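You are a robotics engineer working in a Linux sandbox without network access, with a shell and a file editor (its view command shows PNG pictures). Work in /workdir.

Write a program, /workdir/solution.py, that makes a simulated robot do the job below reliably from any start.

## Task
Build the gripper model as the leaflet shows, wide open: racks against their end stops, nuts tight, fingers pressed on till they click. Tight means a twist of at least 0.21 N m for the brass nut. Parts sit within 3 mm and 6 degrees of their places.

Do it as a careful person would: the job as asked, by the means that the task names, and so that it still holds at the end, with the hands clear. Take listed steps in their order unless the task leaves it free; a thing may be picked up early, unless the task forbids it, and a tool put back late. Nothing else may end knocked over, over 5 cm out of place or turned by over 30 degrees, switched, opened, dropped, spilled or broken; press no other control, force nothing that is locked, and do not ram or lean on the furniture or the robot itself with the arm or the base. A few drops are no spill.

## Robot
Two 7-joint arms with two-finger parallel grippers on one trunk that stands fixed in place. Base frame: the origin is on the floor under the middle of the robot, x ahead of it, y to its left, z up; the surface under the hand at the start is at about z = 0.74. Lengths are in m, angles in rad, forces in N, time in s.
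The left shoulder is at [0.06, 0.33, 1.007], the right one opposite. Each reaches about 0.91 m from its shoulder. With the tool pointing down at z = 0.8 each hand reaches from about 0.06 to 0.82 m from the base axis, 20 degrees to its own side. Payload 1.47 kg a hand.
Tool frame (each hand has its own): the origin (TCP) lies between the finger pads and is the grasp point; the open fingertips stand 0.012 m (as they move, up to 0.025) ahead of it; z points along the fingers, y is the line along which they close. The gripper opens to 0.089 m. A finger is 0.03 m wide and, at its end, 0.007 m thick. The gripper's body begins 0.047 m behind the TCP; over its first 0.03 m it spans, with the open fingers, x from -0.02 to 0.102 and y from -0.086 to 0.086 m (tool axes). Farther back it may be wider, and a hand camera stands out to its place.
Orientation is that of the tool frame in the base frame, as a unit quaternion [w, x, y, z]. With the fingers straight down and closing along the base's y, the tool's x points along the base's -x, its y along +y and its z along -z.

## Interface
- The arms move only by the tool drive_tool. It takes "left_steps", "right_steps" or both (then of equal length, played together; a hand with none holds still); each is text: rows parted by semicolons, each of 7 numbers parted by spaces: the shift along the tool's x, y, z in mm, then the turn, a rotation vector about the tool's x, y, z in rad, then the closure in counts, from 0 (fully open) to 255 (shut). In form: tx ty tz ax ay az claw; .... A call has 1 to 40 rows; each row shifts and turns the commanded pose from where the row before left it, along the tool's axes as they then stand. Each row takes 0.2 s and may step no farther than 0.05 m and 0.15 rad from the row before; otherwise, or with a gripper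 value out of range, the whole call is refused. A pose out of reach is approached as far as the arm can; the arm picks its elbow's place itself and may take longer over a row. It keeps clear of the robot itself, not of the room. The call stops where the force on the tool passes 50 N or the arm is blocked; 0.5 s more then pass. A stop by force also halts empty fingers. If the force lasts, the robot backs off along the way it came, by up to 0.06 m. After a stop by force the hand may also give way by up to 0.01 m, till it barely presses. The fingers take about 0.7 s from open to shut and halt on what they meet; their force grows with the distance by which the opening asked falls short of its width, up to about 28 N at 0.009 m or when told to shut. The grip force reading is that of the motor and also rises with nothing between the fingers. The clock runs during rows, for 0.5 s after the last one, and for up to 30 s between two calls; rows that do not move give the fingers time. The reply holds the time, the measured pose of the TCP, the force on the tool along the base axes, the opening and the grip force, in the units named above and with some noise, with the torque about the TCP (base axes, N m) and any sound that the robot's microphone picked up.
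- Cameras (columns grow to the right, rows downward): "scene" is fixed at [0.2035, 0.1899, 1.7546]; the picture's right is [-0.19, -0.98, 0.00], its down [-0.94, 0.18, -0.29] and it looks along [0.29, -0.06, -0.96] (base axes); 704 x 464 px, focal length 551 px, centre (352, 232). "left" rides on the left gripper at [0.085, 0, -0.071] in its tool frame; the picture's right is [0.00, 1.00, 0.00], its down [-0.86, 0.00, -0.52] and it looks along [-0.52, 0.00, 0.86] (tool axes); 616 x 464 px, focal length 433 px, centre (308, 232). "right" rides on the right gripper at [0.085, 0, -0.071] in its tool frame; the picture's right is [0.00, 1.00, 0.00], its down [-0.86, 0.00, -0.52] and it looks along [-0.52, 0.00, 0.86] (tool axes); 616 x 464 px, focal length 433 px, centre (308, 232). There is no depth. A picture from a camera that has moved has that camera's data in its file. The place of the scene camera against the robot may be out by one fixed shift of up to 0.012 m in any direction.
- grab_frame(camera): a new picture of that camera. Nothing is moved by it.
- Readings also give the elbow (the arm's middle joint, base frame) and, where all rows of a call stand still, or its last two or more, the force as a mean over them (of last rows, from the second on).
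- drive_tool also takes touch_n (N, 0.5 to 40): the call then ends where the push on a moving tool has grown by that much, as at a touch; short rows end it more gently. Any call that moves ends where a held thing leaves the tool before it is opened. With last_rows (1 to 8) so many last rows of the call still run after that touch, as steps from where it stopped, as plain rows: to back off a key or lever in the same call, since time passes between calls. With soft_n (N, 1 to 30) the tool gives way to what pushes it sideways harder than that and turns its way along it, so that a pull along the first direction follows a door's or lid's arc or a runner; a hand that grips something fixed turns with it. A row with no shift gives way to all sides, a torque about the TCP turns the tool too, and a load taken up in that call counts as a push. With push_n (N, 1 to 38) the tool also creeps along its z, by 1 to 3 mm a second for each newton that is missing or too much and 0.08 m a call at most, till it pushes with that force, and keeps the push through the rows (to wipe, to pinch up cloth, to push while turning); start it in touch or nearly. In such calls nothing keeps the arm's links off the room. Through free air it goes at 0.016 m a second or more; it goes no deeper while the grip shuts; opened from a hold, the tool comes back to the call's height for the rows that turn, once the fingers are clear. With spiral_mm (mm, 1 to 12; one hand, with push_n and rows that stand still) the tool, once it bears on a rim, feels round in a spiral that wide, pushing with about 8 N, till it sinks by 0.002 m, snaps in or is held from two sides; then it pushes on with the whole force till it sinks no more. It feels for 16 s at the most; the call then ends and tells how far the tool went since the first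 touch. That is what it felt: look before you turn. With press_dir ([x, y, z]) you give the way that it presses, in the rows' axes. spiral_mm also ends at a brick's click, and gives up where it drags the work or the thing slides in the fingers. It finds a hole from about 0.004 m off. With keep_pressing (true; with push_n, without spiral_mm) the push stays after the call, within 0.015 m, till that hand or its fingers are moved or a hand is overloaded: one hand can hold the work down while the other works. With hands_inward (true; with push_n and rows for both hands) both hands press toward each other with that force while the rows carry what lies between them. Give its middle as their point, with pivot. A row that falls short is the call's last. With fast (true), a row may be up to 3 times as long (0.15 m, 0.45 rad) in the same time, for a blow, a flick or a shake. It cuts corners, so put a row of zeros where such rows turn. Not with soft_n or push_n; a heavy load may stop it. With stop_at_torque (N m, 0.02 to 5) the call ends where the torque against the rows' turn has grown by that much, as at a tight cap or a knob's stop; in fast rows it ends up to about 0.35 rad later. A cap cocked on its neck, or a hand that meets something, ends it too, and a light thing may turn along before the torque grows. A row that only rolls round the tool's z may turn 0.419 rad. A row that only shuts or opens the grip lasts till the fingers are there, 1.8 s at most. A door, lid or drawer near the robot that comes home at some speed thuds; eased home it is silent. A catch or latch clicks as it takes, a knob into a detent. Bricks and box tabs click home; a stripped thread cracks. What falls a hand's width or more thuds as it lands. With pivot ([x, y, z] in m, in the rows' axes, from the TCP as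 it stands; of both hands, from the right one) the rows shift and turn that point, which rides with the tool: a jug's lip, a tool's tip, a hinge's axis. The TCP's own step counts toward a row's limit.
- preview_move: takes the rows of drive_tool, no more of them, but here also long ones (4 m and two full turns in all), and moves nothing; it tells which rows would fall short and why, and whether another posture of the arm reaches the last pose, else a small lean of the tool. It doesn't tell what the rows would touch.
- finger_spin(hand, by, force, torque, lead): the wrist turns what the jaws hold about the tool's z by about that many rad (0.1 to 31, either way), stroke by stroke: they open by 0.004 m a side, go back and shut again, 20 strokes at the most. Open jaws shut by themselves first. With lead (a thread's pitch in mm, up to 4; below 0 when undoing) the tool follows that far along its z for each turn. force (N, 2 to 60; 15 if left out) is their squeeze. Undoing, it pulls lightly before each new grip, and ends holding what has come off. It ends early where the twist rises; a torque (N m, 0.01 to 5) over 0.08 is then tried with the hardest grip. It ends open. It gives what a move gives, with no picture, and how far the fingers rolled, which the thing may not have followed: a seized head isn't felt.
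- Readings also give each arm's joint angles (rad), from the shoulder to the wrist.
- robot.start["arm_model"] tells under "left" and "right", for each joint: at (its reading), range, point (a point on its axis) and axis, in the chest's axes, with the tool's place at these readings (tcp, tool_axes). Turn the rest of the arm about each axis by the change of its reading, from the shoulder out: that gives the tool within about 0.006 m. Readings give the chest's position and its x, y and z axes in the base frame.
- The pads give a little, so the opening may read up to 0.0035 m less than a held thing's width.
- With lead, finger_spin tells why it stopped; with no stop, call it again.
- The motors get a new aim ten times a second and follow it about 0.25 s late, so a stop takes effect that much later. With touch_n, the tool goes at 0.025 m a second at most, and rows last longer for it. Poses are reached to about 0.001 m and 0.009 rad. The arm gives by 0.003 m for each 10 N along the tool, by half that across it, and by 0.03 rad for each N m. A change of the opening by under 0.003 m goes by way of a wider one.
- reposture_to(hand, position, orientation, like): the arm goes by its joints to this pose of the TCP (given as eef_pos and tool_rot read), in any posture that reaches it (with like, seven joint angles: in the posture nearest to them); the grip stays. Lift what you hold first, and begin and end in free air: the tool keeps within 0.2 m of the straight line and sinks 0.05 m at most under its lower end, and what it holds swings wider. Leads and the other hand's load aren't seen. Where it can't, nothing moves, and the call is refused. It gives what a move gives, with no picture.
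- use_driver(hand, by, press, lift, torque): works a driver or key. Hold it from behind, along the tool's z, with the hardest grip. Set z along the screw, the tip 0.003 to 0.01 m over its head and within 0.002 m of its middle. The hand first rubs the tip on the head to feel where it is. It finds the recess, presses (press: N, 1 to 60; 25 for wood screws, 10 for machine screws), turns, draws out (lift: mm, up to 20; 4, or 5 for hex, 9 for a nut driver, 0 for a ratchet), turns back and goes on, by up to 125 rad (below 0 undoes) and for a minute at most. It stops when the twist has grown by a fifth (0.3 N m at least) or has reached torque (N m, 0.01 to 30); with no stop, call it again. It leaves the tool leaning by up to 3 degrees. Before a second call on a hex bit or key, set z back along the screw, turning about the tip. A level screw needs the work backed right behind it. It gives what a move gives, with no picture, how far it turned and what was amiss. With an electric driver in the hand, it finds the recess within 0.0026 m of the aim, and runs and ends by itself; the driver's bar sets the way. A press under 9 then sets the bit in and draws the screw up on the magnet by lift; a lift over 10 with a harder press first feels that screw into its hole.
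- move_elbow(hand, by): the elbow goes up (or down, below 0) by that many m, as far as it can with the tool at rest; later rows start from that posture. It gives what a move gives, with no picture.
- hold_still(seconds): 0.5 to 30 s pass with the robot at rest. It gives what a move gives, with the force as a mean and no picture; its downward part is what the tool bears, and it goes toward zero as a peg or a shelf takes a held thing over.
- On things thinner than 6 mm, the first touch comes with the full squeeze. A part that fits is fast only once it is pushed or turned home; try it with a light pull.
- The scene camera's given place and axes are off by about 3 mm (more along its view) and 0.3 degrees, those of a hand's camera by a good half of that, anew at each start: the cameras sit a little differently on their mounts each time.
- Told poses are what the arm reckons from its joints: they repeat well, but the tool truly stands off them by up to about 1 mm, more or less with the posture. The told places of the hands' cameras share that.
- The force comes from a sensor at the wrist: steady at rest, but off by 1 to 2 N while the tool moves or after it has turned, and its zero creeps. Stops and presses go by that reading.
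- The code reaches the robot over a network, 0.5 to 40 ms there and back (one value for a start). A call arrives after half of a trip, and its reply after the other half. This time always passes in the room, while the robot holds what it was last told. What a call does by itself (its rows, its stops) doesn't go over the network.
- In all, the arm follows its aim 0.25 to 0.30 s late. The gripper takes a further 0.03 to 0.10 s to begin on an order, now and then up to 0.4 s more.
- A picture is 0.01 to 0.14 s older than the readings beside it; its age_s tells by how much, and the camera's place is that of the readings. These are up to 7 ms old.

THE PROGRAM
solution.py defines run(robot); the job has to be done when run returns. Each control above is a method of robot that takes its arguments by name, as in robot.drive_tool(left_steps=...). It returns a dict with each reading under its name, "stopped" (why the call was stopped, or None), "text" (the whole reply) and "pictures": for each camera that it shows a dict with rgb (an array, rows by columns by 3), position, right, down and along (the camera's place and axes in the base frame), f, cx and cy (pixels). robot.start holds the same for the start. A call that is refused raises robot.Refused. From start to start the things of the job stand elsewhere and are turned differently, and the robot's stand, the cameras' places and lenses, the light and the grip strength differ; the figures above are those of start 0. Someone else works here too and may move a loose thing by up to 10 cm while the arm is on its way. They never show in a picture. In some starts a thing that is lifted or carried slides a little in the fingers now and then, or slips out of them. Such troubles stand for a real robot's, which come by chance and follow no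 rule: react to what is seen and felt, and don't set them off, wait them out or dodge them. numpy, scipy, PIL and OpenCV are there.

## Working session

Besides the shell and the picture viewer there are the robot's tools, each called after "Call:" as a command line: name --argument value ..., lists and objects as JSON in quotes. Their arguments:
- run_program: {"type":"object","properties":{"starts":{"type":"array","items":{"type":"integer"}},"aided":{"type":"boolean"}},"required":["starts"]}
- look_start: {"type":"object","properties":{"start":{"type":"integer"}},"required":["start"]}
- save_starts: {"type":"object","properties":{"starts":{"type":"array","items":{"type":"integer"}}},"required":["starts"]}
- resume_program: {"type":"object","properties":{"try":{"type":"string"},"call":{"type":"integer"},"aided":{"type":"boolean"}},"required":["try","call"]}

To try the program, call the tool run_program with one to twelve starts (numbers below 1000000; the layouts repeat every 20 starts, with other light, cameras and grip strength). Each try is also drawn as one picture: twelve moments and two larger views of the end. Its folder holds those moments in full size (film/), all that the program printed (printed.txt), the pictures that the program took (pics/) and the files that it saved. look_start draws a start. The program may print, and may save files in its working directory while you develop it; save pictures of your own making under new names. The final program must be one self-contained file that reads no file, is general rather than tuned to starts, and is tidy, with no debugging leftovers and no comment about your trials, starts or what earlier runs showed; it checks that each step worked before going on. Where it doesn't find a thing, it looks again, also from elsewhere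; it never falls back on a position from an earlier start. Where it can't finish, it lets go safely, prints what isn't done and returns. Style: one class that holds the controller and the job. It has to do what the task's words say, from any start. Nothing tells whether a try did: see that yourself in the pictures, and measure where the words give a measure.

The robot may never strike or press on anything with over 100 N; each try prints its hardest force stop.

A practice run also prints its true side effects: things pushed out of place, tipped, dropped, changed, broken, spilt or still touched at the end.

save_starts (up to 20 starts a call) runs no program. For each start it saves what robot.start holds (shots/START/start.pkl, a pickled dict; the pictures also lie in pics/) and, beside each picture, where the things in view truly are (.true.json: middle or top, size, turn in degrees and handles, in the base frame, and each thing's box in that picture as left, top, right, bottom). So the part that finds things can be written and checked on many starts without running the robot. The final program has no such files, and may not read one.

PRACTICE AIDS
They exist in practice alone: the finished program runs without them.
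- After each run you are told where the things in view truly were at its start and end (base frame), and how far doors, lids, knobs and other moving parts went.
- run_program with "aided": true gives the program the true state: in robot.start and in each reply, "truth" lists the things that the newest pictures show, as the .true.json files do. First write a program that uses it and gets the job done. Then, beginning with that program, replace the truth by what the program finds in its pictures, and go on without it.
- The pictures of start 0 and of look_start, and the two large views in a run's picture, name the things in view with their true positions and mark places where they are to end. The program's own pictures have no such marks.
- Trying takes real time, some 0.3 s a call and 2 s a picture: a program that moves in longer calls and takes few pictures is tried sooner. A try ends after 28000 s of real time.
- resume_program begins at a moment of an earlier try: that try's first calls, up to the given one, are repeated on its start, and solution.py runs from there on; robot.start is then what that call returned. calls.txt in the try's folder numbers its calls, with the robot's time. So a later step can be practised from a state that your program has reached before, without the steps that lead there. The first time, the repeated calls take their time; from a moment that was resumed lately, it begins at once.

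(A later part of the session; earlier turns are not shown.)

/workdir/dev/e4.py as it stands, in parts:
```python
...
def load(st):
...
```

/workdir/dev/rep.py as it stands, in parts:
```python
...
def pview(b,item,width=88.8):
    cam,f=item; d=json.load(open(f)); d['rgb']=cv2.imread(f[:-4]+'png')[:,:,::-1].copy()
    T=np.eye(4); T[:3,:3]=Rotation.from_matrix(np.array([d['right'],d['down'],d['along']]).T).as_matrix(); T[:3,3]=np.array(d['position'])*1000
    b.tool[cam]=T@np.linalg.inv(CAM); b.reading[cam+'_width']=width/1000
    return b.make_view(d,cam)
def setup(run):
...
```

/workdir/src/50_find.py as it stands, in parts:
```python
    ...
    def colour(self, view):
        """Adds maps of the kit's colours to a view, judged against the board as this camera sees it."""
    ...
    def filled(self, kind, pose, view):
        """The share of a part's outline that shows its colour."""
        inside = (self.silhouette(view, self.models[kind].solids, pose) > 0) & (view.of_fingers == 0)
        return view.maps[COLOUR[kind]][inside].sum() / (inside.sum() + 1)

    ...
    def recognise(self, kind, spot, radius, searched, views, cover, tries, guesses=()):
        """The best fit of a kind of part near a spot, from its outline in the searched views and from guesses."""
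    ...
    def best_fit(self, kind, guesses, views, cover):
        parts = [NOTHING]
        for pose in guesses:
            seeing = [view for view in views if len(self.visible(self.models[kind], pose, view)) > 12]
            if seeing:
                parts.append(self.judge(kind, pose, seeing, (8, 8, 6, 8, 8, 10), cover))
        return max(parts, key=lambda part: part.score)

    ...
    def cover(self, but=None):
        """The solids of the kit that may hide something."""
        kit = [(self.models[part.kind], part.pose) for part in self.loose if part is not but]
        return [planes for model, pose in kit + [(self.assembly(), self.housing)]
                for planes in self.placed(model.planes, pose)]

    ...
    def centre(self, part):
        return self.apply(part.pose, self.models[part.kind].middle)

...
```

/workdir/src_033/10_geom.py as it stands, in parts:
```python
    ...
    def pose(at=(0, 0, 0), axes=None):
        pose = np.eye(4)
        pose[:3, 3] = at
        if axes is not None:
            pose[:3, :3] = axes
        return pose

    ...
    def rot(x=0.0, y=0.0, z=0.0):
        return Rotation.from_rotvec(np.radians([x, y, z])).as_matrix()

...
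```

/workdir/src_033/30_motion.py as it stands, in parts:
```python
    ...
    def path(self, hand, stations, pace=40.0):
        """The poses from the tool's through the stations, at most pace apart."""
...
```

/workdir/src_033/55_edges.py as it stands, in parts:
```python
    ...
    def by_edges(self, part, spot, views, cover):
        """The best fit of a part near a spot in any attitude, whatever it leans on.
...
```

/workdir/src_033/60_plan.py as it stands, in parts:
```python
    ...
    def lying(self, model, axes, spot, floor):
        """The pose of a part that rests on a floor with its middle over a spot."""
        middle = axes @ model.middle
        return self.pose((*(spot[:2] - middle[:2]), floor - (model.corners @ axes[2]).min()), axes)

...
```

View /workdir/v/a2.png

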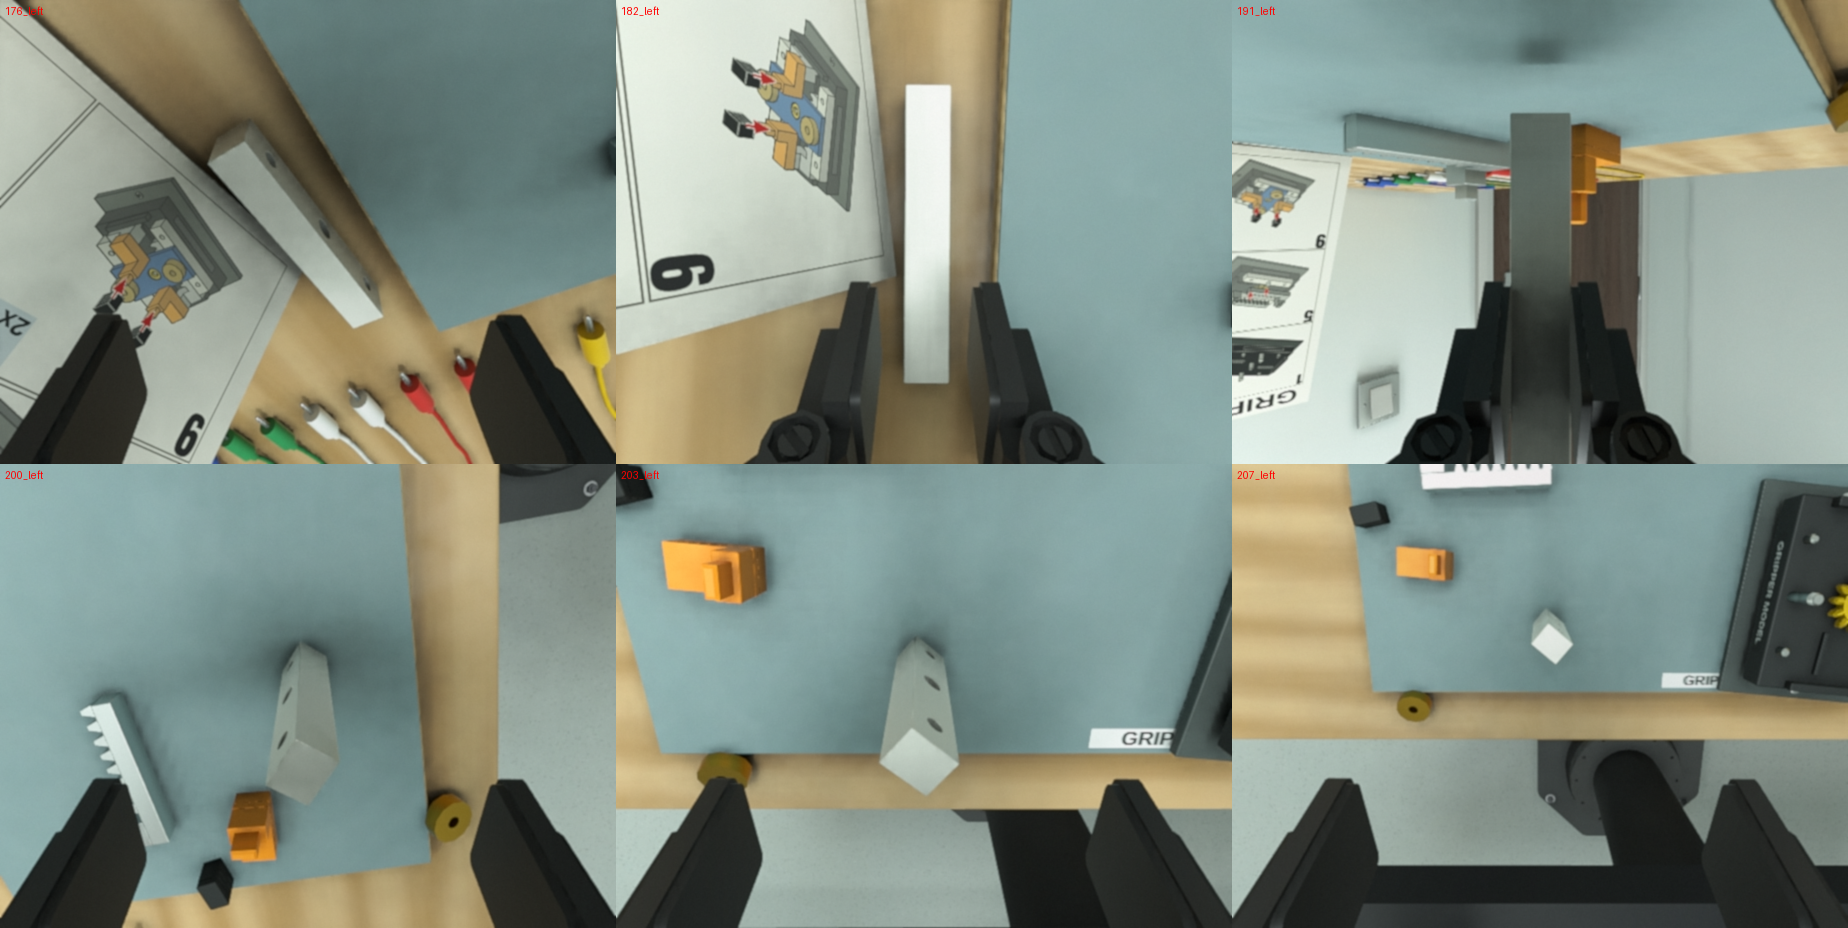

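```bash
cd /workdir && python3 - <<'E'
import json,glob,os
import numpy as np
fs=sorted([f for f in glob.glob('runs/037_start118/pics/*.json') if not os.path.basename(f).startswith('000')],key=lambda f:int(os.path.basename(f).split('_')[0]))
calls=[l.split() for l in open('runs/037_start118/calls.txt')]
k=0; out=[]
for c in calls:
    if c[3]=='grab_frame':
        f=fs[k]; k+=1
        d=json.load(open(f)); r,dn,a=map(np.array,(d['right'],d['down'],d['along']))
        x=-0.856*dn-0.517*a; z=-0.517*dn+0.856*a
        tcp=np.array(d['position'])-0.085*x+0.0705*z
        if 290<float(c[1])<960: print(' '.join(out),'| G',c[0],os.path.basename(f)[:-5],np.round(tcp*1000).astype(int).tolist(),np.round(z,1).tolist())
        out=[]
    else: out.append(c[3][0].upper()+(c[1] if c[3][0]=='d' else ''))
print(k,len(fs))
E
cat src/65_look.py
```

```text
D283.3 D285.0 D286.0 D287.8 P D291.8 D293.2 | G 170 200_left [460, 211, 900] [-0.0, -0.1, -1.0]
P D297.8 | G 173 203_left [460, 211, 899] [0.1, -0.0, -1.0]
P D309.6 | G 176 207_left [439, 220, 1036] [0.3, 0.0, -1.0]
P D312.1 | G 179 210_left [438, 431, 1036] [0.3, 0.0, -1.0]
P D314.0 | G 182 213_left [529, 430, 1033] [0.6, 0.0, -0.8]
P D316.5 | G 185 216_left [530, 219, 1033] [0.6, -0.0, -0.8]
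D319.6 P D323.5 D324.9 | G 190 222_right [438, 0, 1037] [0.3, 0.0, -1.0]
P D327.4 | G 193 225_right [440, -211, 1038] [0.3, -0.0, -1.0]
P D329.3 | G 196 228_right [530, -210, 1034] [0.6, 0.0, -0.8]
P D331.8 | G 199 231_right [528, 0, 1033] [0.6, -0.0, -0.8]
D361.5 P D364.9 | G 203 236_left [574, 255, 853] [0.1, -0.1, -1.0]
P D369.5 | G 206 239_left [574, 255, 854] [0.1, 0.1, -1.0]
P D380.9 | G 209 243_left [588, 261, 863] [0.1, 0.0, -1.0]
P D385.4 | G 212 246_left [588, 261, 863] [0.0, -0.1, -1.0]
P D407.9 | G 215 250_left [459, 210, 899] [0.0, -0.1, -1.0]
P D412.5 | G 218 253_left [461, 211, 899] [0.1, 0.0, -1.0]
P D426.0 | G 221 256_left [765, 460, 842] [0.1, 0.0, -1.0]
P D431.6 | G 224 260_left [752, 436, 839] [0.1, 0.1, -1.0]
P D444.5 | G 227 263_left [507, 38, 897] [-0.1, -0.1, -1.0]
P D449.1 | G 230 266_left [510, 36, 899] [0.1, -0.0, -1.0]
P D466.2 | G 233 270_left [498, 100, 1036] [0.3, 0.0, -1.0]
P D468.7 | G 236 273_left [499, 311, 1035] [0.3, -0.0, -1.0]
P D470.6 | G 239 276_left [589, 311, 1033] [0.6, 0.0, -0.8]
P D473.1 | G 242 279_left [588, 100, 1034] [0.6, -0.0, -0.8]
D476.8 P D480.3 | G 246 283_right [499, -120, 1036] [0.3, 0.0, -1.0]
P D482.8 | G 249 286_right [498, -330, 1037] [0.3, -0.0, -1.0]
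P D484.7 | G 252 289_right [589, -330, 1035] [0.6, 0.0, -0.8]
P D487.2 | G 255 292_right [589, -120, 1034] [0.6, 0.0, -0.8]
P D510.1 | G 258 296_right [559, -29, 855] [0.1, 0.0, -1.0]
P D514.7 | G 261 299_right [559, -29, 855] [-0.1, 0.1, -1.0]
D535.1 P D539.2 | G 265 304_left [786, 464, 842] [0.3, -0.1, -0.9]
P D544.1 | G 268 307_left [749, 414, 893] [0.1, 0.1, -1.0]
P D556.0 | G 271 310_left [773, 349, 835] [0.3, -0.4, -0.9]
P D560.4 | G 274 313_left [737, 274, 893] [0.1, 0.1, -1.0]
D574.8 P D578.0 | G 278 318_right [384, -146, 845] [0.1, 0.1, -1.0]
P D582.6 | G 281 321_right [383, -145, 845] [-0.1, 0.1, -1.0]
P D586.3 | G 284 324_right [374, -264, 841] [-0.0, 0.1, -1.0]
P D590.9 | G 287 327_right [375, -264, 842] [0.1, 0.0, -1.0]
D594.4 P D597.6 | G 291 331_left [424, 131, 1036] [0.3, 0.0, -1.0]
P D600.1 | G 294 334_left [425, 341, 1035] [0.3, -0.0, -1.0]
P D602.1 | G 297 337_left [514, 340, 1033] [0.6, 0.0, -0.8]
P D604.6 | G 300 340_left [514, 131, 1034] [0.6, -0.0, -0.8]
D608.0 P D611.5 | G 304 345_right [423, -89, 1036] [0.3, 0.0, -1.0]
P D614.0 | G 307 348_right [424, -301, 1037] [0.3, 0.0, -1.0]
P D615.9 | G 310 351_right [514, -300, 1034] [0.6, -0.0, -0.8]
P D618.4 | G 313 354_right [514, -90, 1035] [0.6, -0.0, -0.8]
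D635.2 P D638.0 | G 317 358_left [438, 232, 900] [0.1, -0.1, -1.0]
P D642.6 | G 320 362_left [438, 232, 899] [-0.1, -0.1, -1.0]
D655.8 P D659.0 | G 324 366_right [384, -146, 843] [0.1, 0.1, -1.0]
P D663.5 | G 327 369_right [383, -145, 845] [-0.1, 0.1, -1.0]
D669.2 P D672.0 | G 331 373_left [403, 241, 867] [0.1, -0.1, -1.0]
P D676.6 | G 334 377_left [402, 241, 866] [-0.1, -0.1, -1.0]
D690.1 P D691.6 D695.3 D697.3 P D701.5 D702.7 | G 343 386_left [469, 160, 1036] [0.3, -0.0, -1.0]
P D705.2 | G 346 389_left [468, 371, 1037] [0.3, 0.0, -1.0]
P D707.1 | G 349 392_left [560, 370, 1033] [0.6, 0.0, -0.8]
P D709.6 | G 352 395_left [559, 160, 1032] [0.6, 0.0, -0.8]
D713.1 P D716.8 | G 356 400_right [469, -60, 1037] [0.3, 0.0, -1.0]
P D719.3 | G 359 403_right [470, -271, 1038] [0.3, 0.0, -1.0]
P D721.2 | G 362 406_right [559, -270, 1035] [0.6, -0.0, -0.8]
P D723.7 | G 365 409_right [560, -60, 1035] [0.6, -0.0, -0.8]
D748.6 P D751.5 | G 369 414_left [398, 240, 862] [0.1, -0.1, -1.0]
P D756.0 | G 372 417_left [398, 242, 862] [-0.1, -0.1, -1.0]
P D768.3 | G 375 420_left [428, 199, 853] [-0.0, -0.1, -1.0]
P D772.8 | G 378 423_left [428, 198, 853] [0.1, 0.0, -1.0]
P D784.3 | G 381 426_left [368, 139, 840] [0.1, -0.0, -1.0]
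P D788.9 | G 384 429_left [369, 139, 840] [-0.1, -0.1, -1.0]
P D800.7 | G 387 433_left [367, 259, 841] [-0.0, -0.1, -1.0]
P D805.3 | G 390 436_left [369, 258, 840] [0.1, 0.0, -1.0]
P D817.8 | G 393 439_left [488, 139, 852] [0.1, -0.0, -1.0]
P D822.3 | G 396 442_left [488, 139, 853] [-0.0, -0.1, -1.0]
D834.0 P D837.3 | G 400 446_right [385, -147, 843] [0.1, 0.1, -1.0]
P D841.8 | G 403 450_right [383, -145, 845] [-0.1, 0.1, -1.0]
P D845.6 | G 406 453_right [373, -264, 842] [-0.0, 0.1, -1.0]
P D850.1 | G 409 456_right [373, -265, 841] [0.1, -0.0, -1.0]
D854.0 P D857.5 | G 413 460_left [512, 174, 854] [0.1, -0.1, -1.0]
P D862.0 | G 416 463_left [510, 173, 854] [-0.1, -0.1, -1.0]
P D864.4 D868.6 | G 420 467_left [511, 174, 828] [0.0, 0.0, -1.0]
D871.3 D872.5 D874.7 D875.9 D878.3 | G 426 473_left [489, 31, 898] [-0.0, -0.0, -1.0]
D879.7 | G 428 475_left [488, 34, 870] [-0.0, -0.0, -1.0]
D881.1 D883.3 D888.7 D890.0 D891.0 D892.8 | G 435 483_left [487, 33, 864] [0.0, 0.0, -1.0]
P D896.1 D897.3 | G 439 487_left [588, 261, 863] [0.1, 0.0, -1.0]
P D901.8 | G 442 490_left [587, 260, 863] [-0.0, -0.1, -1.0]
P D920.3 D924.5 | G 446 494_left [598, 302, 838] [-0.0, -0.0, -1.0]
D927.3 D928.5 D930.7 D931.9 D936.1 | G 452 501_left [535, -14, 893] [-0.0, -0.0, -1.0]
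D937.5 | G 454 503_left [535, -14, 864] [0.0, -0.0, -1.0]
D938.9 D942.0 D943.8 D944.8 D946.6 | G 460 509_left [537, -14, 874] [0.0, -0.0, -1.0]
D951.5 P D955.3 | G 464 513_right [610, -159, 864] [0.1, 0.1, -1.0]
P D959.9 | G 467 516_right [609, -158, 863] [-0.1, 0.1, -1.0]
192 192

    # ------------------------------------------------------------------- looking

    def look_at(self, hand, point, heading, pitch, distance):
        """A view of a point, if the hand has room there and can reach."""
        pose = self.view_pose(point, heading, pitch, distance)
        if self.clearance(self.hand_model(FULL_OPEN), pose, self.things(), 18) < 18:
            return None
        self.park(OTHER[hand])
        if not self.reaches(hand, [pose]):
            return None
        self.travel(hand, pose)
        if self.claw[hand] and not (self.held and self.held.hand == hand):
            self.set_opening(hand, FULL_OPEN)
        return self.look(hand)

    def look_from(self, hand, point, cover, suits):
        """The easiest near view of a point from a direction that suits, with the other hand if this one has none."""
        def effort(option):
            pose = self.view_pose(point, *option[1:])
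            turn = np.linalg.norm(self.rotvec(pose[:3, :3].T @ self.tool[option[0]][:3, :3]))
            hidden = self.hidden(point[None], self.apply(pose, CAMERA_AT), cover, 0.5)[0]
            return self.strain(option[0], pose) + abs(option[2] - 8) / 25 + option[3] / 100 + turn / 8 \
                + 20 * (option[0] != hand) + 50 * hidden

        options = [option for option in product(HANDS, range(0, 360, 20), (-8, 8, 20, PLUMB_VIEW), (190, 260))
                   if suits(self.unit(self.apply(self.view_pose(point, *option[1:]), CAMERA_AT) - point))]
        views = (self.look_at(option[0], point, *option[1:]) for option in sorted(options, key=effort))
        return next(filter(None, views), None)

    def close_views(self, hand, point, cover):
        """Two near views of a point from different sides, or as many as can be had."""
        first = self.look_from(hand, point, cover, lambda way: True)
        second = first and self.look_from(
            hand, point, cover, lambda way: self.angle(way, first.pose[:3, 3] - point) > 30)
        return [self.colour(view) for view in (first, second) if view]

    def survey(self, shift):
        """Wide views of the board and the table round it."""
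        views = []
        for hand, (x, y, pitch) in product(HANDS, ((-125, 110, 15), (-125, 320, 15), (70, 320, 36), (70, 110, 36))):
            point = self.apply(self.board, np.add((x, y * SIDE[hand], 0), (*shift, 0)))
            views.append(self.look_at(hand, point, 180, pitch, 390))
        return [self.colour(view) for view in views if view]

    def set_up(self):
        """Finds the board, the housing and the parts, and calibrates the cameras."""
        for shift in SURVEY_SHIFTS:
            views = [self.look_at(hand, np.array([470 + 2 * shift[0], 50 + 190 * SIDE[hand] + 2 * shift[1], BOARD_Z]),
                                  180, PLUMB_VIEW, 480) for hand in HANDS[::-1]]
            self.board = self.find_board([view for view in views if view])
            if self.board is None:
                continue
            views = [self.colour(view) for view in views if view] + self.survey(shift)
            self.find_surroundings(views)
            self.housing = self.find_housing([self.confine(view) for view in views])
            if self.housing is not None:
                break
        else:
            raise RuntimeError("the board with the housing was not found")
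        for hand in HANDS[::-1]:
            around = [self.look_at(hand, self.housing[:3, 3] + 10 * UP, SIDE[hand] * heading, pitch, distance)
                      for heading, pitch, distance in CALIBRATION_VIEWS]
            self.calibrate(hand, [view for view in around if view])
        for view in views:
            self.remount(view)
        self.board, _ = self.fit(self.models["board"], self.board, views, (4, 4, 0.01, 0.001, 0.001, 1))
        self.take_stock(views)

    def explain_built(self, views):
        """Takes the board's label and what is built out of the views' maps, but not a dark thing on light parts."""
        self.explain(views, "label", self.board)
        for view in views:
            dark = self.silhouette(view, self.models["housing"].solids, self.housing, 3)
            for step in self.built:
                outline = self.silhouette(view, self.models[step.kind].solids, self.housing @ step.seat)
                dark[outline > 0] = step.kind == "rack"
            self.blank(view, dark, ("dark", "any"))
        for step in self.built:
            self.explain(views, step.kind, self.housing @ step.seat)

    def take_stock(self, views, least=0.45):
        """Finds the parts that are still to be fitted, with a close look at doubtful ones, and what else lies about."""
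        wanted = [step.kind for step in self.to_do[bool(self.held):]]
        hunches, self.loose, refuted = self.hunches(), [], []
        self.explain_built(views)
        for doubtful in (False, True):
            self.clutter = self.find_clutter(views) if doubtful else []
            kinds = [kind for kind in wanted if doubtful or kind != "ring"]
            for part in self.candidates(kinds, views, hunches * doubtful):
                same = [other for other in refuted if other.kind == part.kind]
                if part.kind not in wanted or part.score < (0.15 if doubtful else SURE) or len(same) == 7 \
                        or any(self.overlap(part, other) for other in self.loose + same):
                    continue
                if doubtful and not self.inspect(self.hands_for(part)[0], part, least):
                    refuted.append(part)
                    continue
                wanted.remove(part.kind)
                self.loose.append(part)
                self.explain(views, part.kind, part.pose)
        self.clutter = self.find_clutter(views)
        self.decoys += refuted
        self.loose.sort(key=lambda part: self.apart(part, self.housing[:3, 3]) > 100)
        self.say("stock", [(p.kind, round(float(p.score), 2)) for p in self.loose], "missing", wanted)  # dbg

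    def search_again(self, least=0.45):
        """Looks over the whole table anew, each time from a little elsewhere."""
        self.searches += 1
        views = [self.confine(view) for view in self.survey(SURVEY_SHIFTS[self.searches % len(SURVEY_SHIFTS)])]
        self.refind_housing(views)
        self.take_stock(views, least)

    def refind_housing(self, views):
        """Keeps the housing's pose unless wide views show it elsewhere."""
        found = self.find_housing(views)
        if found is not None:
            found = min(found, found @ self.turned(z=180), key=lambda pose: self.offset(pose, self.housing)[1])
            if max(self.offset(found, self.housing)) > 7:
                self.housing = found

    def hands_for(self, part):
        return HANDS if self.centre(part)[1] > self.board[1, 3] / 2 else HANDS[::-1]

    def inspect(self, hand, part, least):
        """Takes a close look at a loose part and tells whether it is there."""
        self.what = part.kind  # dbg
        middle, cover = self.centre(part), self.cover(but=part)
        views = self.close_views(hand, middle, cover)
        self.explain_built(views)
        spot = np.r_[middle[:2], self.floor_at(middle)]
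        found = self.recognise(part.kind, spot, 20, views, views, cover, 8, [part.pose])
        if found.score < SURE:
            other = self.by_edges(part, spot, views, cover)
            self.say("by edges", np.round([found.score, other.score], 2))  # dbg
            found = other if other.score > found.score + 0.08 * (found.score >= least) else found
        self.say("inspect", hand, part.kind, round(part.score, 2), round(found.score, 2), found.score and self.desc(found.pose))  # dbg
        if found.score < least or any(self.clash(found, other) for other in self.loose if other is not part):
            return False
        vars(part).update(vars(found))
        return True

    def slot_shade(self, pose, views):
        """How dark the middle of a pad's underside is against its rim, if a view shows that face."""
        grid = np.array(list(product(np.arange(-5.5, 5.6, 0.5), np.arange(-9.5, 9.6, 0.5), [0])))
        middle, rim = (np.abs(grid[:, :2]) < (2.2, 5.5)).all(1), (np.abs(grid[:, :2]) > (4, 8.2)).any(1)
        view = min(views, key=lambda view: self.angle(-pose[:3, 2], view.pose[:3, 3] - pose[:3, 3]))
        if self.angle(-pose[:3, 2], view.pose[:3, 3] - pose[:3, 3]) > 66:
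            return None
        return self.shade(view, pose, grid[middle], grid[rim], np.median)

    def find_slot(self, hand, part):
        """Looks at a pad's narrow faces, turns its pose to suit, and tells whether it is clear where the slot is."""
        middle, cover = self.pose(self.models["pad"].middle), self.cover(but=part)
        options = [part.pose @ middle @ self.turned(x=90 * k) @ np.linalg.inv(middle) for k in range(4)]
        options.sort(key=lambda pose: pose[2, 2] > 0.5)
        for pose in [None] + options:
            if pose is not None and pose[2, 2] < 0.5 and self.slot_shade(pose, part.views) is None:
                view = self.look_from(hand, pose[:3, 3], cover, lambda way: self.angle(way, -pose[:3, 2]) < 60)
                part.views += [view] * bool(view)
            shades = [self.slot_shade(option, part.views) or SLOT_SHADE for option in options]
            clear = min(shades) < 0.9 * SLOT_SHADE or sorted(shades)[1] > SLOT_SHADE
            if clear:
                break
        self.say("slot", np.round(shades, 2), len(part.views), clear, np.round([o[2, 2] for o in options], 1))  # dbg
        part.pose = options[np.argmin(shades)]
        return clear

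    def still_there(self, part, view):
        """Refines a loose part's pose with one more view, unless that shows it gone."""
        model, cover = self.models[part.kind], self.cover(but=part)
        lying_flat = max((part.pose[:3, :3] @ rest[2])[2] for rest in model.rests) > 0.9995
        slack = (2, 2, 0.1, 0.02, 0.02, 3) if lying_flat else (2, 2, 2, 2, 2, 3)
        part.pose, _ = self.fit(model, part.pose, part.views + [view], slack, cover=cover, reaches=(4, 3, 2, 2))
        _, score = self.fit(model, part.pose, [view], slack, cover=cover, reaches=(5, 3, 2))
        self.say("pre", np.round(self.offset(_, part.pose), 1), round(score, 2))  # dbg
        return score > 0.25

    def track_housing(self, views):
        """Follows the housing, with what is built on it, in near views; tells whether they show it there."""
        model, fits = self.assembly(), []
        for x, y in ((0, 0), (7, 0), (-7, 0), (0, 7), (0, -7)):
            fits.append(self.fit(model, self.housing @ self.pose((x, y, 0)), views, (4, 4, 0.5, 0.05, 0.05, 3),
                                 reaches=(12, 9, 6, 4, 3, 2, 2)))
            if fits[0][1] > 0.4:
                break
        pose, score = max(fits, key=lambda fit: fit[1])
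        self.say("track", (pose - self.housing)[:3, 3] @ views[-1].tool[:3, :3], self.desc(pose), round(score, 2), len(fits))  # dbg
        if score > 0.25:
            self.housing = pose
        return score > 0.25

    def measure(self, step, views, slides=(0,)):
        """Where a part sits on the housing, at its seat's height, and how well the views bear that out."""
        cover = [planes for other in self.built if other is not step
                 for planes in self.placed(self.models[other.kind].planes, self.housing @ other.seat)]
        cover += self.placed(self.models["housing"].planes, self.housing)
        fits = [self.fit(self.models[step.kind], self.housing @ step.seat @ self.pose((slide, 0, 0)), views,
                         (1.5, 1, 0.02, 0.02, 0.02, 8), self.housing, cover, (9, 6, 4, 3, 2, 2)) for slide in slides]
        pose, score = max(fits, key=lambda fit: fit[1])
        self.say("measure", step.kind, self.desc(np.linalg.inv(self.housing) @ pose), np.round([f[1] for f in fits], 2))  # dbg
        return np.linalg.inv(self.housing) @ pose, score

    def follow_carrier(self, step, views):
        """Moves the seat of a finger or a pad to where the views show the part that carries it."""
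        if step.carrier:
            seat, score = self.measure(step.carrier, views, (0, -4, 4, 8))
            if score > 0.35:
                step.carrier.seat = seat
            step.seat = step.carrier.seat @ np.linalg.inv(step.carrier.place) @ step.place
```

```bash
cd /workdir && cat dev/rep.py; sed -n 1,40p dev/r6.py; cat src/55_edges.py; grep -n "def recognise" -A48 src/50_find.py; grep -n "def find_clutter" -A28 src/50_find.py
```

```text
# views from the saved pictures of an unaided run
from off import *
import json
def pics(run):
    out={}
    for f in sorted(glob.glob(f'/workdir/runs/{run}/pics/*.json')):
        n,cam=f.split('/')[-1][:-5].split('_')[:2]
        if cam=='scene' or 'true' in f or n=='000': continue
        out[int(n)]=(cam,f)
    return out
CAM=np.eye(4); CAM[:3,:3]=np.array([[0,1,0],[-0.856,0,-0.517],[-0.517,0,0.856]]).T; CAM[:3,3]=CAMERA_AT
def pview(b,item,width=88.8):
    cam,f=item; d=json.load(open(f)); d['rgb']=cv2.imread(f[:-4]+'png')[:,:,::-1].copy()
    T=np.eye(4); T[:3,:3]=Rotation.from_matrix(np.array([d['right'],d['down'],d['along']]).T).as_matrix(); T[:3,3]=np.array(d['position'])*1000
    b.tool[cam]=T@np.linalg.inv(CAM); b.reading[cam+'_width']=width/1000
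    return b.make_view(d,cam)
def setup(run):
    b=offline(); P=pics(run); N=sorted(P)
    vs=[pview(b,P[n]) for n in N[:10]]
    b.board=b.find_board(vs[:2]); vs=[b.colour(v) for v in vs]; b.find_surroundings(vs)
    b.housing=b.find_housing([b.confine(v) for v in vs])
    cal=[pview(b,P[n]) for n in N[10:20]]
    cal=[v for v in cal if np.linalg.norm(b.project(v,b.housing[:3,3]+10*UP)-v.centre)<20]
    for h in HANDS[::-1]: b.calibrate(h,[v for v in cal if v.camera==h])
    for v in vs: b.remount(v)
    b.board,_=b.fit(b.models['board'],b.board,vs,(4,4,.01,.001,.001,1))
    return b,P,vs
from off import *
import multiprocessing as mp
S=shots_of('032',106)
def case(a):
    k,known=a; b=offline(); pair=S[k:k+2]; s=pair[0]; kind=s['tag'].split()[1]
    restore(b,s); b.board_tone=dict(pair[1]['tone']); cl=[b.colour(view(b,x)) for x in pair]
    if known and not any(p.kind=='rack' for p in b.loose): b.loose+=[Record(kind=k_,pose=p) for k_,p in S[105]['loose'] if k_=='rack']
    A=sum(np.eye(3)-np.outer(v.told[:3,2],v.told[:3,2]) for v in cl); r=sum((np.eye(3)-np.outer(v.told[:3,2],v.told[:3,2]))@v.told[:3,3] for v in cl)
    mid=np.linalg.solve(A,r); own=[p for p in b.loose if p.kind==kind and b.apart(p,mid)<12]
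    part=own[0] if own else Record(kind=kind); cover=b.cover(but=part); b.explain_built(cl); spot=np.r_[mid[:2],b.floor_at(mid)]
    f=b.recognise(kind,spot,20,cl,cl,cover,8,[p.pose for p in own]); e=b.by_edges(part,spot,cl,cover)
    print(k,kind,known,mid.round(),'rest',round(f.score,2),b.centre(f).round(),'edges',round(e.score,2),e.score and round(e.edges,2),e.score and b.centre(e).round(),e.score and [b.overlap(e,o) for o in b.loose if o.kind=='rack' and o is not part],flush=True)
with mp.Pool(2) as P: P.map(case,[(97,0),(97,1),(99,0),(99,1),(166,1),(193,1),(141,1),(143,1),(162,1),(168,1),(233,1),(235,1),(237,1),(103,0),(26,0)],1)

    # ----------------------------------------------------------- search by edges

    @staticmethod
    def edge_ways(view):
        """A view's edge energy, the direction across its edges, and which of eight ways each pixel's edge is near."""
        xx, xy, yy = cv2.split(view.tensor)
        energy, double = cv2.cartToPolar(xx - yy, 2 * xy)
        return energy, double / 2, [np.cos(double - way * np.pi / 4) > 0.75 for way in range(8)]

    @staticmethod
    def way_of(along):
        """The nearest of the eight ways for edges that run along these vectors in a picture."""
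        return np.int32(np.round(np.arctan2(along[:, 0], -along[:, 1]) * 8 / np.pi)) % 8

    def explain_edges(self, view, but):
        """Takes the edges of the known things out of a view."""
        known = [(self.assembly(), self.housing), (self.models["board"], self.board)]
        known += [(self.models[part.kind], part.pose) for part in self.loose if part is not but]
        lines = []
        for model, pose in known:
            index = self.visible(model, pose, view)
            ends = model.tangents[index, None] * model.lengths[index, None, None] * [[-0.5], [0.5]]
            lines.append(self.project(view, self.apply(pose, model.points[index, None] + ends)))
        lines = np.vstack(lines)
        for way, near in enumerate(self.edge_ways(view)[2]):
            same = np.int32(np.round(lines[self.way_of(lines[:, 1] - lines[:, 0]) == way]))
            explained = cv2.polylines(np.zeros(near.shape, np.uint8), list(same), False, 1, 4)
            view.tensor[(explained & near | view.of_fingers) > 0] = 0

    def edge_maps(self, view, colour):
        """Small maps of how near an edge lies, one for each of the eight ways, and a last one of a colour."""
        energy, across, ways = self.edge_ways(view)
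        pixels = np.dstack(np.meshgrid(*map(np.arange, energy.shape[::-1]))).astype(np.float32)
        strength = np.float32(energy / (energy + view.faint ** 2))
        for side in (-1, 1):
            beside = pixels + side * np.dstack([np.cos(across), np.sin(across)])
            beside = cv2.remap(energy, beside, None, cv2.INTER_LINEAR)
            strength *= (energy >= beside) & (beside > 0)
        maps = [cv2.GaussianBlur(cv2.dilate(strength * near, np.ones((7, 7), np.uint8)), (0, 0), 2.5) for near in ways]
        maps.append(cv2.GaussianBlur(np.float32(view.maps[colour]), (0, 0), 7))
        return np.array([255 * one[::GRAIN, ::GRAIN] for one in maps], np.uint8)

    def all_attitudes(self, model):
        """The attitudes of a part, about evenly spread."""
        step = 12 if model.size > LARGE else 20
        groups = [[self.rot(z=yaw) @ self.rot(y=tilt) @ self.rot(z=roll) for yaw in range(0, 360, step)]
                  for tilt in np.linspace(0, 180, 180 // step + 1)
                  for roll in np.linspace(0, 360, int(360 / step * np.sin(np.radians(tilt))) + 1, endpoint=False)]
        return np.vstack(self.distinct(model, groups, 0.6 * step))

    def edge_votes(self, model, attitudes, view, maps, grid):
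        """Yields for each attitude how well a view's maps bear a part out with its middle at each point of a grid."""
        middle, margin = grid.mean(0), 100
        cells = np.int32(np.clip(np.round(self.project(view, grid) / GRAIN), 0, np.subtract(maps.shape[:0:-1], 1)))
        chance = np.float32(90 - 0.3 * maps[-1, cells[:, 1], cells[:, 0]])
        columns, rows = (cells - cells.min(0)).T
        corner = cells.min(0) + margin
        windows = sliding_window_view(np.pad(maps, ((0, 0), (margin, margin), (margin, margin))),
                                      (rows.max() + 1, columns.max() + 1), (1, 2))
        shown = {}
        for axes in attitudes:
            eye = (view.pose[:3, 3] - middle) @ axes
            side = tuple(np.round(5 * self.unit(eye)))
            if side not in shown:
                shown[side] = self.facing(model, eye + model.middle)
            stride = len(shown[side]) // 90 + 1
            index = shown[side][::stride]
            points = (model.points[index] - model.middle) @ axes.T + middle
            pixels = self.project(view, points)
            ways = self.way_of(self.project(view, points + model.tangents[index] @ axes.T) - pixels)
            x, y = (np.int32(np.round((pixels - self.project(view, middle)) / GRAIN).clip(-margin, margin)) + corner).T
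            yield (windows[ways, y, x].sum(0, dtype=np.uint16)[rows, columns] - chance * len(index)) * stride

    def edge_guesses(self, kind, spot, views, cover):
        """Poses of a part round a spot, one for each attitude and level, those first that suit the edges best."""
        model = self.models[kind]
        attitudes, maps = self.all_attitudes(model), [self.edge_maps(view, COLOUR[kind]) for view in views]
        beside = np.linalg.norm(spot[:2] - self.housing[:2, 3]) < 140
        top = self.housing[2, 3] + self.assembly().high[2] if beside else BOARD_Z
        guesses = []
        for level in np.arange(BOARD_Z + 10, top + 30, 30):
            grid = np.mgrid[-60:61:2, -60:61:2, -15:16:5].reshape(3, -1).T + (*spot[:2], level)
            grid = grid[np.min([self.distance(grid, planes) for planes in cover], axis=0) > 1]
            votes = zip(*(self.edge_votes(model, attitudes, *pair, grid) for pair in zip(views, maps)))
            guesses += [(total.max(), self.pose(grid[total.argmax()] - axes @ model.middle, axes))
                        for axes, total in zip(attitudes if len(grid) else [], map(sum, votes))]
        return [pose for _, pose in sorted(guesses, key=lambda guess: -guess[0])]

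    def by_edges(self, part, spot, views, cover):
        """The best fit of a part near a spot in any attitude, whatever it leans on.

        Edges count for more than colour here, for tilted metal mirrors what is round it.
        """
        model, fits = self.models[part.kind], []
        for view in views:
            self.explain_edges(view, but=part)
        poses = self.edge_guesses(part.kind, spot, views, cover)
        for count in (80, 12, 4):
            fits += [self.judge(part.kind, pose, views, (8, 8, 8, 12, 12, 12), cover, (12, 10, 8, 6, 4, 3, 2, 2))
                     for pose in islice((pose for pose in poses if self.has_room(model, pose, cover, 7)), count)]
            fits.sort(key=lambda fit: -fit.score - fit.edges)
            poses = [fit.pose for fit in fits]
        for fit in fits:
            if self.has_room(model, fit.pose, cover, 3):
                fit = self.settle(fit, cover)
                fit.score += max(0, fit.edges - fit.score) * (0.85 if model.size > LARGE else 0.5)
                return fit
        return NOTHING

    def has_room(self, model, pose, cover, play):
        """Whether a part at a pose reaches no deeper than the play into the table, the board and the kit."""
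        points = self.apply(pose, model.points)
        solids = cover + self.placed(self.models["board"].planes, self.board)
        return points[:, 2].min() > TABLE_Z - play and all(self.distance(points, one).min() > -play for one in solids)
233:    def recognise(self, kind, spot, radius, searched, views, cover, tries, guesses=()):
234-        """The best fit of a kind of part near a spot, from its outline in the searched views and from guesses."""
235-        model, best = self.models[kind], self.best_fit(kind, guesses, views, cover)
236-        for turns in ([np.eye(3)], self.tippings(kind, spot)):
237-            options = [max((self.propose(kind, turn @ axes, spot, radius, searched) for axes in rest),
238-                           key=lambda option: option[0]) for turn in turns for rest in model.attitudes]
239-            poses = [pose for _, pose in sorted(options, key=lambda option: -option[0])[:tries]]
240-            best = max(best, self.best_fit(kind, poses, views, cover), key=lambda part: part.score)
241-            if best.score > (0.6 if model.size > LARGE else 0.9):
242-                break
243-        return self.settle(best, cover) if best.score else best
244-
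245-    def best_fit(self, kind, guesses, views, cover):
246-        parts = [NOTHING]
247-        for pose in guesses:
248-            seeing = [view for view in views if len(self.visible(self.models[kind], pose, view)) > 12]
249-            if seeing:
250-                parts.append(self.judge(kind, pose, seeing, (8, 8, 6, 8, 8, 10), cover))
251-        return max(parts, key=lambda part: part.score)
252-
253-    def settle(self, part, cover):
254-        """The part laid flat on its floor, unless that suits the views worse."""
255-        model, axes = self.models[part.kind], part.pose[:3, :3]
256-        axes = self.swing(max((axes @ rest[2] for rest in model.rests), key=lambda up: up[2]), UP) @ axes
257-        floor = self.floor_at(self.apply(part.pose, model.weight_at))
258-        flat = self.judge(part.kind, self.lying(model, axes, self.centre(part), floor), part.views,
259-                          (4, 4, 0.3, 0.05, 0.05, 5), cover, (6, 4, 3, 2, 2))
260-        outline = self.apply(part.pose, model.middle + 1.15 * (model.corners - model.middle))
261-        propped = len({self.floor_at(corner) for corner in outline}) > 1
262-        return flat if flat.score > part.score - (0.05 if propped else 0.2) else part
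263-
264-    def blobs(self, view, colour):
265-        """Yields the spot, the radius and the area of each unexplained patch of a colour."""
266-        mask = cv2.morphologyEx((view.maps[colour] > 0.5).astype(np.uint8), cv2.MORPH_OPEN, np.ones((3, 3), np.uint8))
267-        for x, y, wide, high, pixels in cv2.connectedComponentsWithStats(mask)[2][1:]:
268-            spot = self.floor_under(view, np.array([x + wide / 2, y + high / 2]))
269-            scale = np.linalg.norm(view.pose[:3, 3] - spot) / view.focal
270-            yield spot, max(wide, high) * scale / 2, pixels * scale ** 2
271-
272-    def bores(self, view):
273-        """The pixels of the unexplained dark spots that are of the size of a ring's bore."""
274-        size = 9 * view.focal / np.linalg.norm(self.on_level(view, view.centre, BOARD_Z) - view.pose[:3, 3])
275-        kernel = np.ones((int(1.3 * size) | 1,) * 2, np.uint8)
276-        sunk = cv2.morphologyEx(self.tones(view.rgb)[..., 0], cv2.MORPH_BLACKHAT, kernel) > 0.4
277-        _, _, stats, middles = cv2.connectedComponentsWithStats(np.uint8(sunk & (view.maps["any"] != UNDECIDED)))
278-        return middles[(stats[:, 4] > 0.15 * size ** 2) & (stats[:, 2:4].max(1) < 1.4 * size)]
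279-
280-    def floor_under(self, view, pixel):
281-        """The point on the housing, the board or the table over which a small thing seen at a pixel lies."""
156:    def find_clutter(self, views):
157-        """Blocks for the unknown things beside the board."""
158-        points = self.plan_points(TABLE_Z + 7)
159-        beside = (np.abs(self.apply(np.linalg.inv(self.board), points)[..., :2]) > (154, 324)).any(-1)
160-        mask = (self.from_above(views, [view.maps["any"] for view in views], TABLE_Z + 7) > 0.6) & beside
161-        mask = cv2.morphologyEx(mask.astype(np.uint8), cv2.MORPH_OPEN, np.ones((4, 4), np.uint8))
162-        count, labels = cv2.connectedComponents(mask)
163-        clutter = []
164-        for label in range(1, count):
165-            cells = points[labels == label]
166-            outline = cells[ConvexHull(cells[:, :2]).vertices]
167-            height = np.clip(0.4 * CELL * np.sqrt(len(cells)), 14, 50)
168-            clutter.append(self.model([np.vstack([outline - 7 * UP, outline + (height - 7) * UP])], gap=5))
169-        return clutter
170-
171-    def match_outline(self, kind, pose, view, reach):
172-        """Slides a silhouette over its colour's map; returns the best contrast and the pixel of its middle there."""
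173-        model, values = self.models[kind], view.maps[COLOUR[kind]]
174-        pixels = self.project(view, self.apply(pose, np.vstack([model.middle, model.corners])))
175-        low, high = pixels.min(0).astype(int) - 6, pixels.max(0).astype(int) + 7
176-        if (high - low).max() > 600:
177-            return 0.0, pixels[0]
178-        shift = np.float32([[1, 0, reach - low[0]], [0, 1, reach - low[1]]])
179-        window = cv2.warpAffine(values, shift, high - low + 2 * reach, flags=cv2.INTER_NEAREST, borderValue=UNDECIDED)
180-        inside = self.silhouette(view, model.solids, pose, corner=low, shape=(high - low)[::-1])
181-        rim = cv2.dilate(inside, np.ones((9, 9), np.uint8)) - inside
182-        kernel = (inside / inside.sum() - rim / rim.sum()).astype(np.float32)
183-        _, best, _, at = cv2.minMaxLoc(cv2.matchTemplate(window, kernel, cv2.TM_CCORR))
184-        return best, pixels[0] + at - reach
```

```bash
cd /workdir/dev && grep -n "def judge" -A22 ../src/50_find.py; grep -n "def filled" -A16 ../src/*.py; cat > r8.py <<'E'
from rep import *
import multiprocessing as mp
b,P,vs=setup('037_start118')
b.board_tone=b.board_tone if hasattr(b,'board_tone') else None
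def case(pair):
    cl=[b.colour(pview(b,P[n])) for n in pair]
    A=sum(np.eye(3)-np.outer(v.told[:3,2],v.told[:3,2]) for v in cl); r=sum((np.eye(3)-np.outer(v.told[:3,2],v.told[:3,2]))@v.told[:3,3] for v in cl)
    mid=np.linalg.solve(A,r)
    m=b.models['bar']
    part=Record(kind='bar'); b.loose=[]; cover=b.cover(but=part); spot=np.r_[mid[:2],752]
    ax=[a for a in m.rests if abs(a[2,0])>0.9][0]
    fits=[b.best_fit('bar',[b.lying(m,b.rot(z=y)@ax,np.array([460,211,0.]),752)],cl,cover) for y in range(0,180,15)]
    f=max(fits,key=lambda f:f.score)
    g=b.recognise('bar',spot,20,cl,cl,cover,8,[f.pose])
    out=(pair,mid.round(),'guess',round(f.score,2),round(f.edges,2),b.centre(f).round(1),f.pose[2,:3].round(2),'rec',round(g.score,2),round(g.edges,2),b.centre(g).round(),g.pose[2,:3].round(2),[round(b.filled('bar',f.pose,v),2) for v in cl])
    if pair[0]==200: cv2.imwrite('/workdir/v/a3.png',np.hstack([np.uint8(255*v.maps[k]) for v in cl for k in('pale','any')])[::2,::2])
    e=b.by_edges(part,spot,cl,cover)
    print(*out,'edges',round(e.score,2),e.score and round(e.edges,2),e.score and b.centre(e).round(),e.score and e.pose[2,:3].round(2),flush=True)
with mp.Pool(2) as Q: Q.map(case,[(200,203),(250,253),(358,362),(373,377)],1)
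E
time timeout 200 python3 r8.py 2>&1 | tail -20
```

```text
220:    def judge(self, kind, pose, views, slack, cover, reaches=(8, 6, 4, 3, 2, 2)):
221-        """Fits a part from a guess; the score counts its edges and its colour alike."""
222-        pose, edges = self.fit(self.models[kind], pose, views, slack, cover=cover, reaches=reaches)
223-        contrasts = sorted(self.colour_match(kind, pose, view) for view in views)
224-        return Record(kind=kind, pose=pose, score=(edges + np.mean(contrasts[-2:])) / 2, edges=edges, views=views)
225-
226-    def tippings(self, kind, spot):
227-        """The turns by which a part at a spot may be tipped over the board's edge."""
228-        model, local = self.models[kind], self.apply(np.linalg.inv(self.board), spot)[:2]
229-        near = np.abs(np.abs(local) - (150, 320)) < np.max(model.high - model.low) / 2 + 6
230-        edges = [np.cross(UP, self.board[:3, axis]) * np.sign(local[axis]) for axis in np.nonzero(near)[0]]
231-        return [self.rot(*edge * angle) for edge in edges for angle in (20, 40, 58)]
232-
233-    def recognise(self, kind, spot, radius, searched, views, cover, tries, guesses=()):
234-        """The best fit of a kind of part near a spot, from its outline in the searched views and from guesses."""
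235-        model, best = self.models[kind], self.best_fit(kind, guesses, views, cover)
236-        for turns in ([np.eye(3)], self.tippings(kind, spot)):
237-            options = [max((self.propose(kind, turn @ axes, spot, radius, searched) for axes in rest),
238-                           key=lambda option: option[0]) for turn in turns for rest in model.attitudes]
239-            poses = [pose for _, pose in sorted(options, key=lambda option: -option[0])[:tries]]
240-            best = max(best, self.best_fit(kind, poses, views, cover), key=lambda part: part.score)
241-            if best.score > (0.6 if model.size > LARGE else 0.9):
242-                break
../src/50_find.py:206:    def filled(self, kind, pose, view):
../src/50_find.py-207-        """The share of a part's outline that shows its colour."""
../src/50_find.py-208-        inside = (self.silhouette(view, self.models[kind].solids, pose) > 0) & (view.of_fingers == 0)
../src/50_find.py-209-        return view.maps[COLOUR[kind]][inside].sum() / (inside.sum() + 1)
../src/50_find.py-210-
../src/50_find.py-211-    def colour_match(self, kind, pose, view):
../src/50_find.py-212-        """How well a part at a pose stands out by its colour, and a ring by its dark bore too."""
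../src/50_find.py-213-        contrast = self.match_outline(kind, pose, view, 1)[0]
../src/50_find.py-214-        if kind != "ring":
../src/50_find.py-215-            return contrast
../src/50_find.py-216-        z = 8 * ((view.pose[:3, 3] - pose[:3, 3]) @ pose[:3, 2] > 4)
../src/50_find.py-217-        shade = self.shade(view, pose, self.lathe(0, 0, 12, (z, 1), (z, 3)), self.lathe(0, 0, 12, (z, 6), (z, 9)))
../src/50_find.py-218-        return (contrast + max(0, 1 - shade)) / 2
../src/50_find.py-219-
../src/50_find.py-220-    def judge(self, kind, pose, views, slack, cover, reaches=(8, 6, 4, 3, 2, 2)):
../src/50_find.py-221-        """Fits a part from a guess; the score counts its edges and its colour alike."""
../src/50_find.py-222-        pose, edges = self.fit(self.models[kind], pose, views, slack, cover=cover, reaches=reaches)
[0] board [546.66  49.61 752.  ] yaw -0.0 tilt 0.0 0.9 0.34
[0] edge -196 leaflet [772.  86. 740.] yaw 8.0 tilt 0.0 0.67
[0] housing [481.13  -9.94 798.  ] yaw 174.5 tilt 0.0 0.79 0.42
[0] calibrated right [483.22 -11.   797.87] yaw 174.6 tilt 0.1 [ 0.37 -0.34 -3.75  0.06  0.2   0.03] [0.76, 0.67, 0.68, 0.65, 0.52]
[0] calibrated left [482.93  -9.91 797.78] yaw 174.6 tilt 0.2 [-1.04 -0.22 -0.38  0.41  0.22 -0.22] [0.7, 0.62, 0.54, 0.59, 0.51]
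(200, 203) [460. 211. 807.] guess 0.41 0.65 [462.1 212.8 807.9] [ 1. -0.  0.] rec 0.41 0.64 [462. 213. 808.] [ 1. -0.  0.] [np.float64(0.04), np.float64(0.32)] edges 0.39 0.42 [400. 210. 785.] [-0.    0.98 -0.2 ]
(250, 253) [460. 211. 806.] guess 0.45 0.7 [462.2 212.7 807.9] [1. 0. 0.] rec 0.45 0.7 [462. 213. 808.] [1. 0. 0.] [np.float64(0.07), np.float64(0.32)] edges 0.41 0.44 [407. 190. 796.] [-0.01  0.95  0.3 ]
(358, 362) [438. 232. 808.] guess 0.49 0.63 [462.  212.7 808.6] [1. 0. 0.] rec 0.48 0.6 [462. 213. 808.] [1. 0. 0.] [np.float64(0.5), np.float64(0.2)] edges 0.38 0.41 [402. 240. 774.] [-0.    0.92  0.38]
(373, 377) [403. 241. 772.] guess 0.36 0.42 [461.3 212.  808.2] [ 1.   -0.02  0.01] rec 0.47 0.53 [462. 213. 808.] [1. 0. 0.] [np.float64(0.78), np.float64(0.0)] edges 0.41 0.44 [398. 244. 769.] [0.   0.96 0.29]
real	0m22.854s
user	0m34.304s
sys	0m0.411s
```

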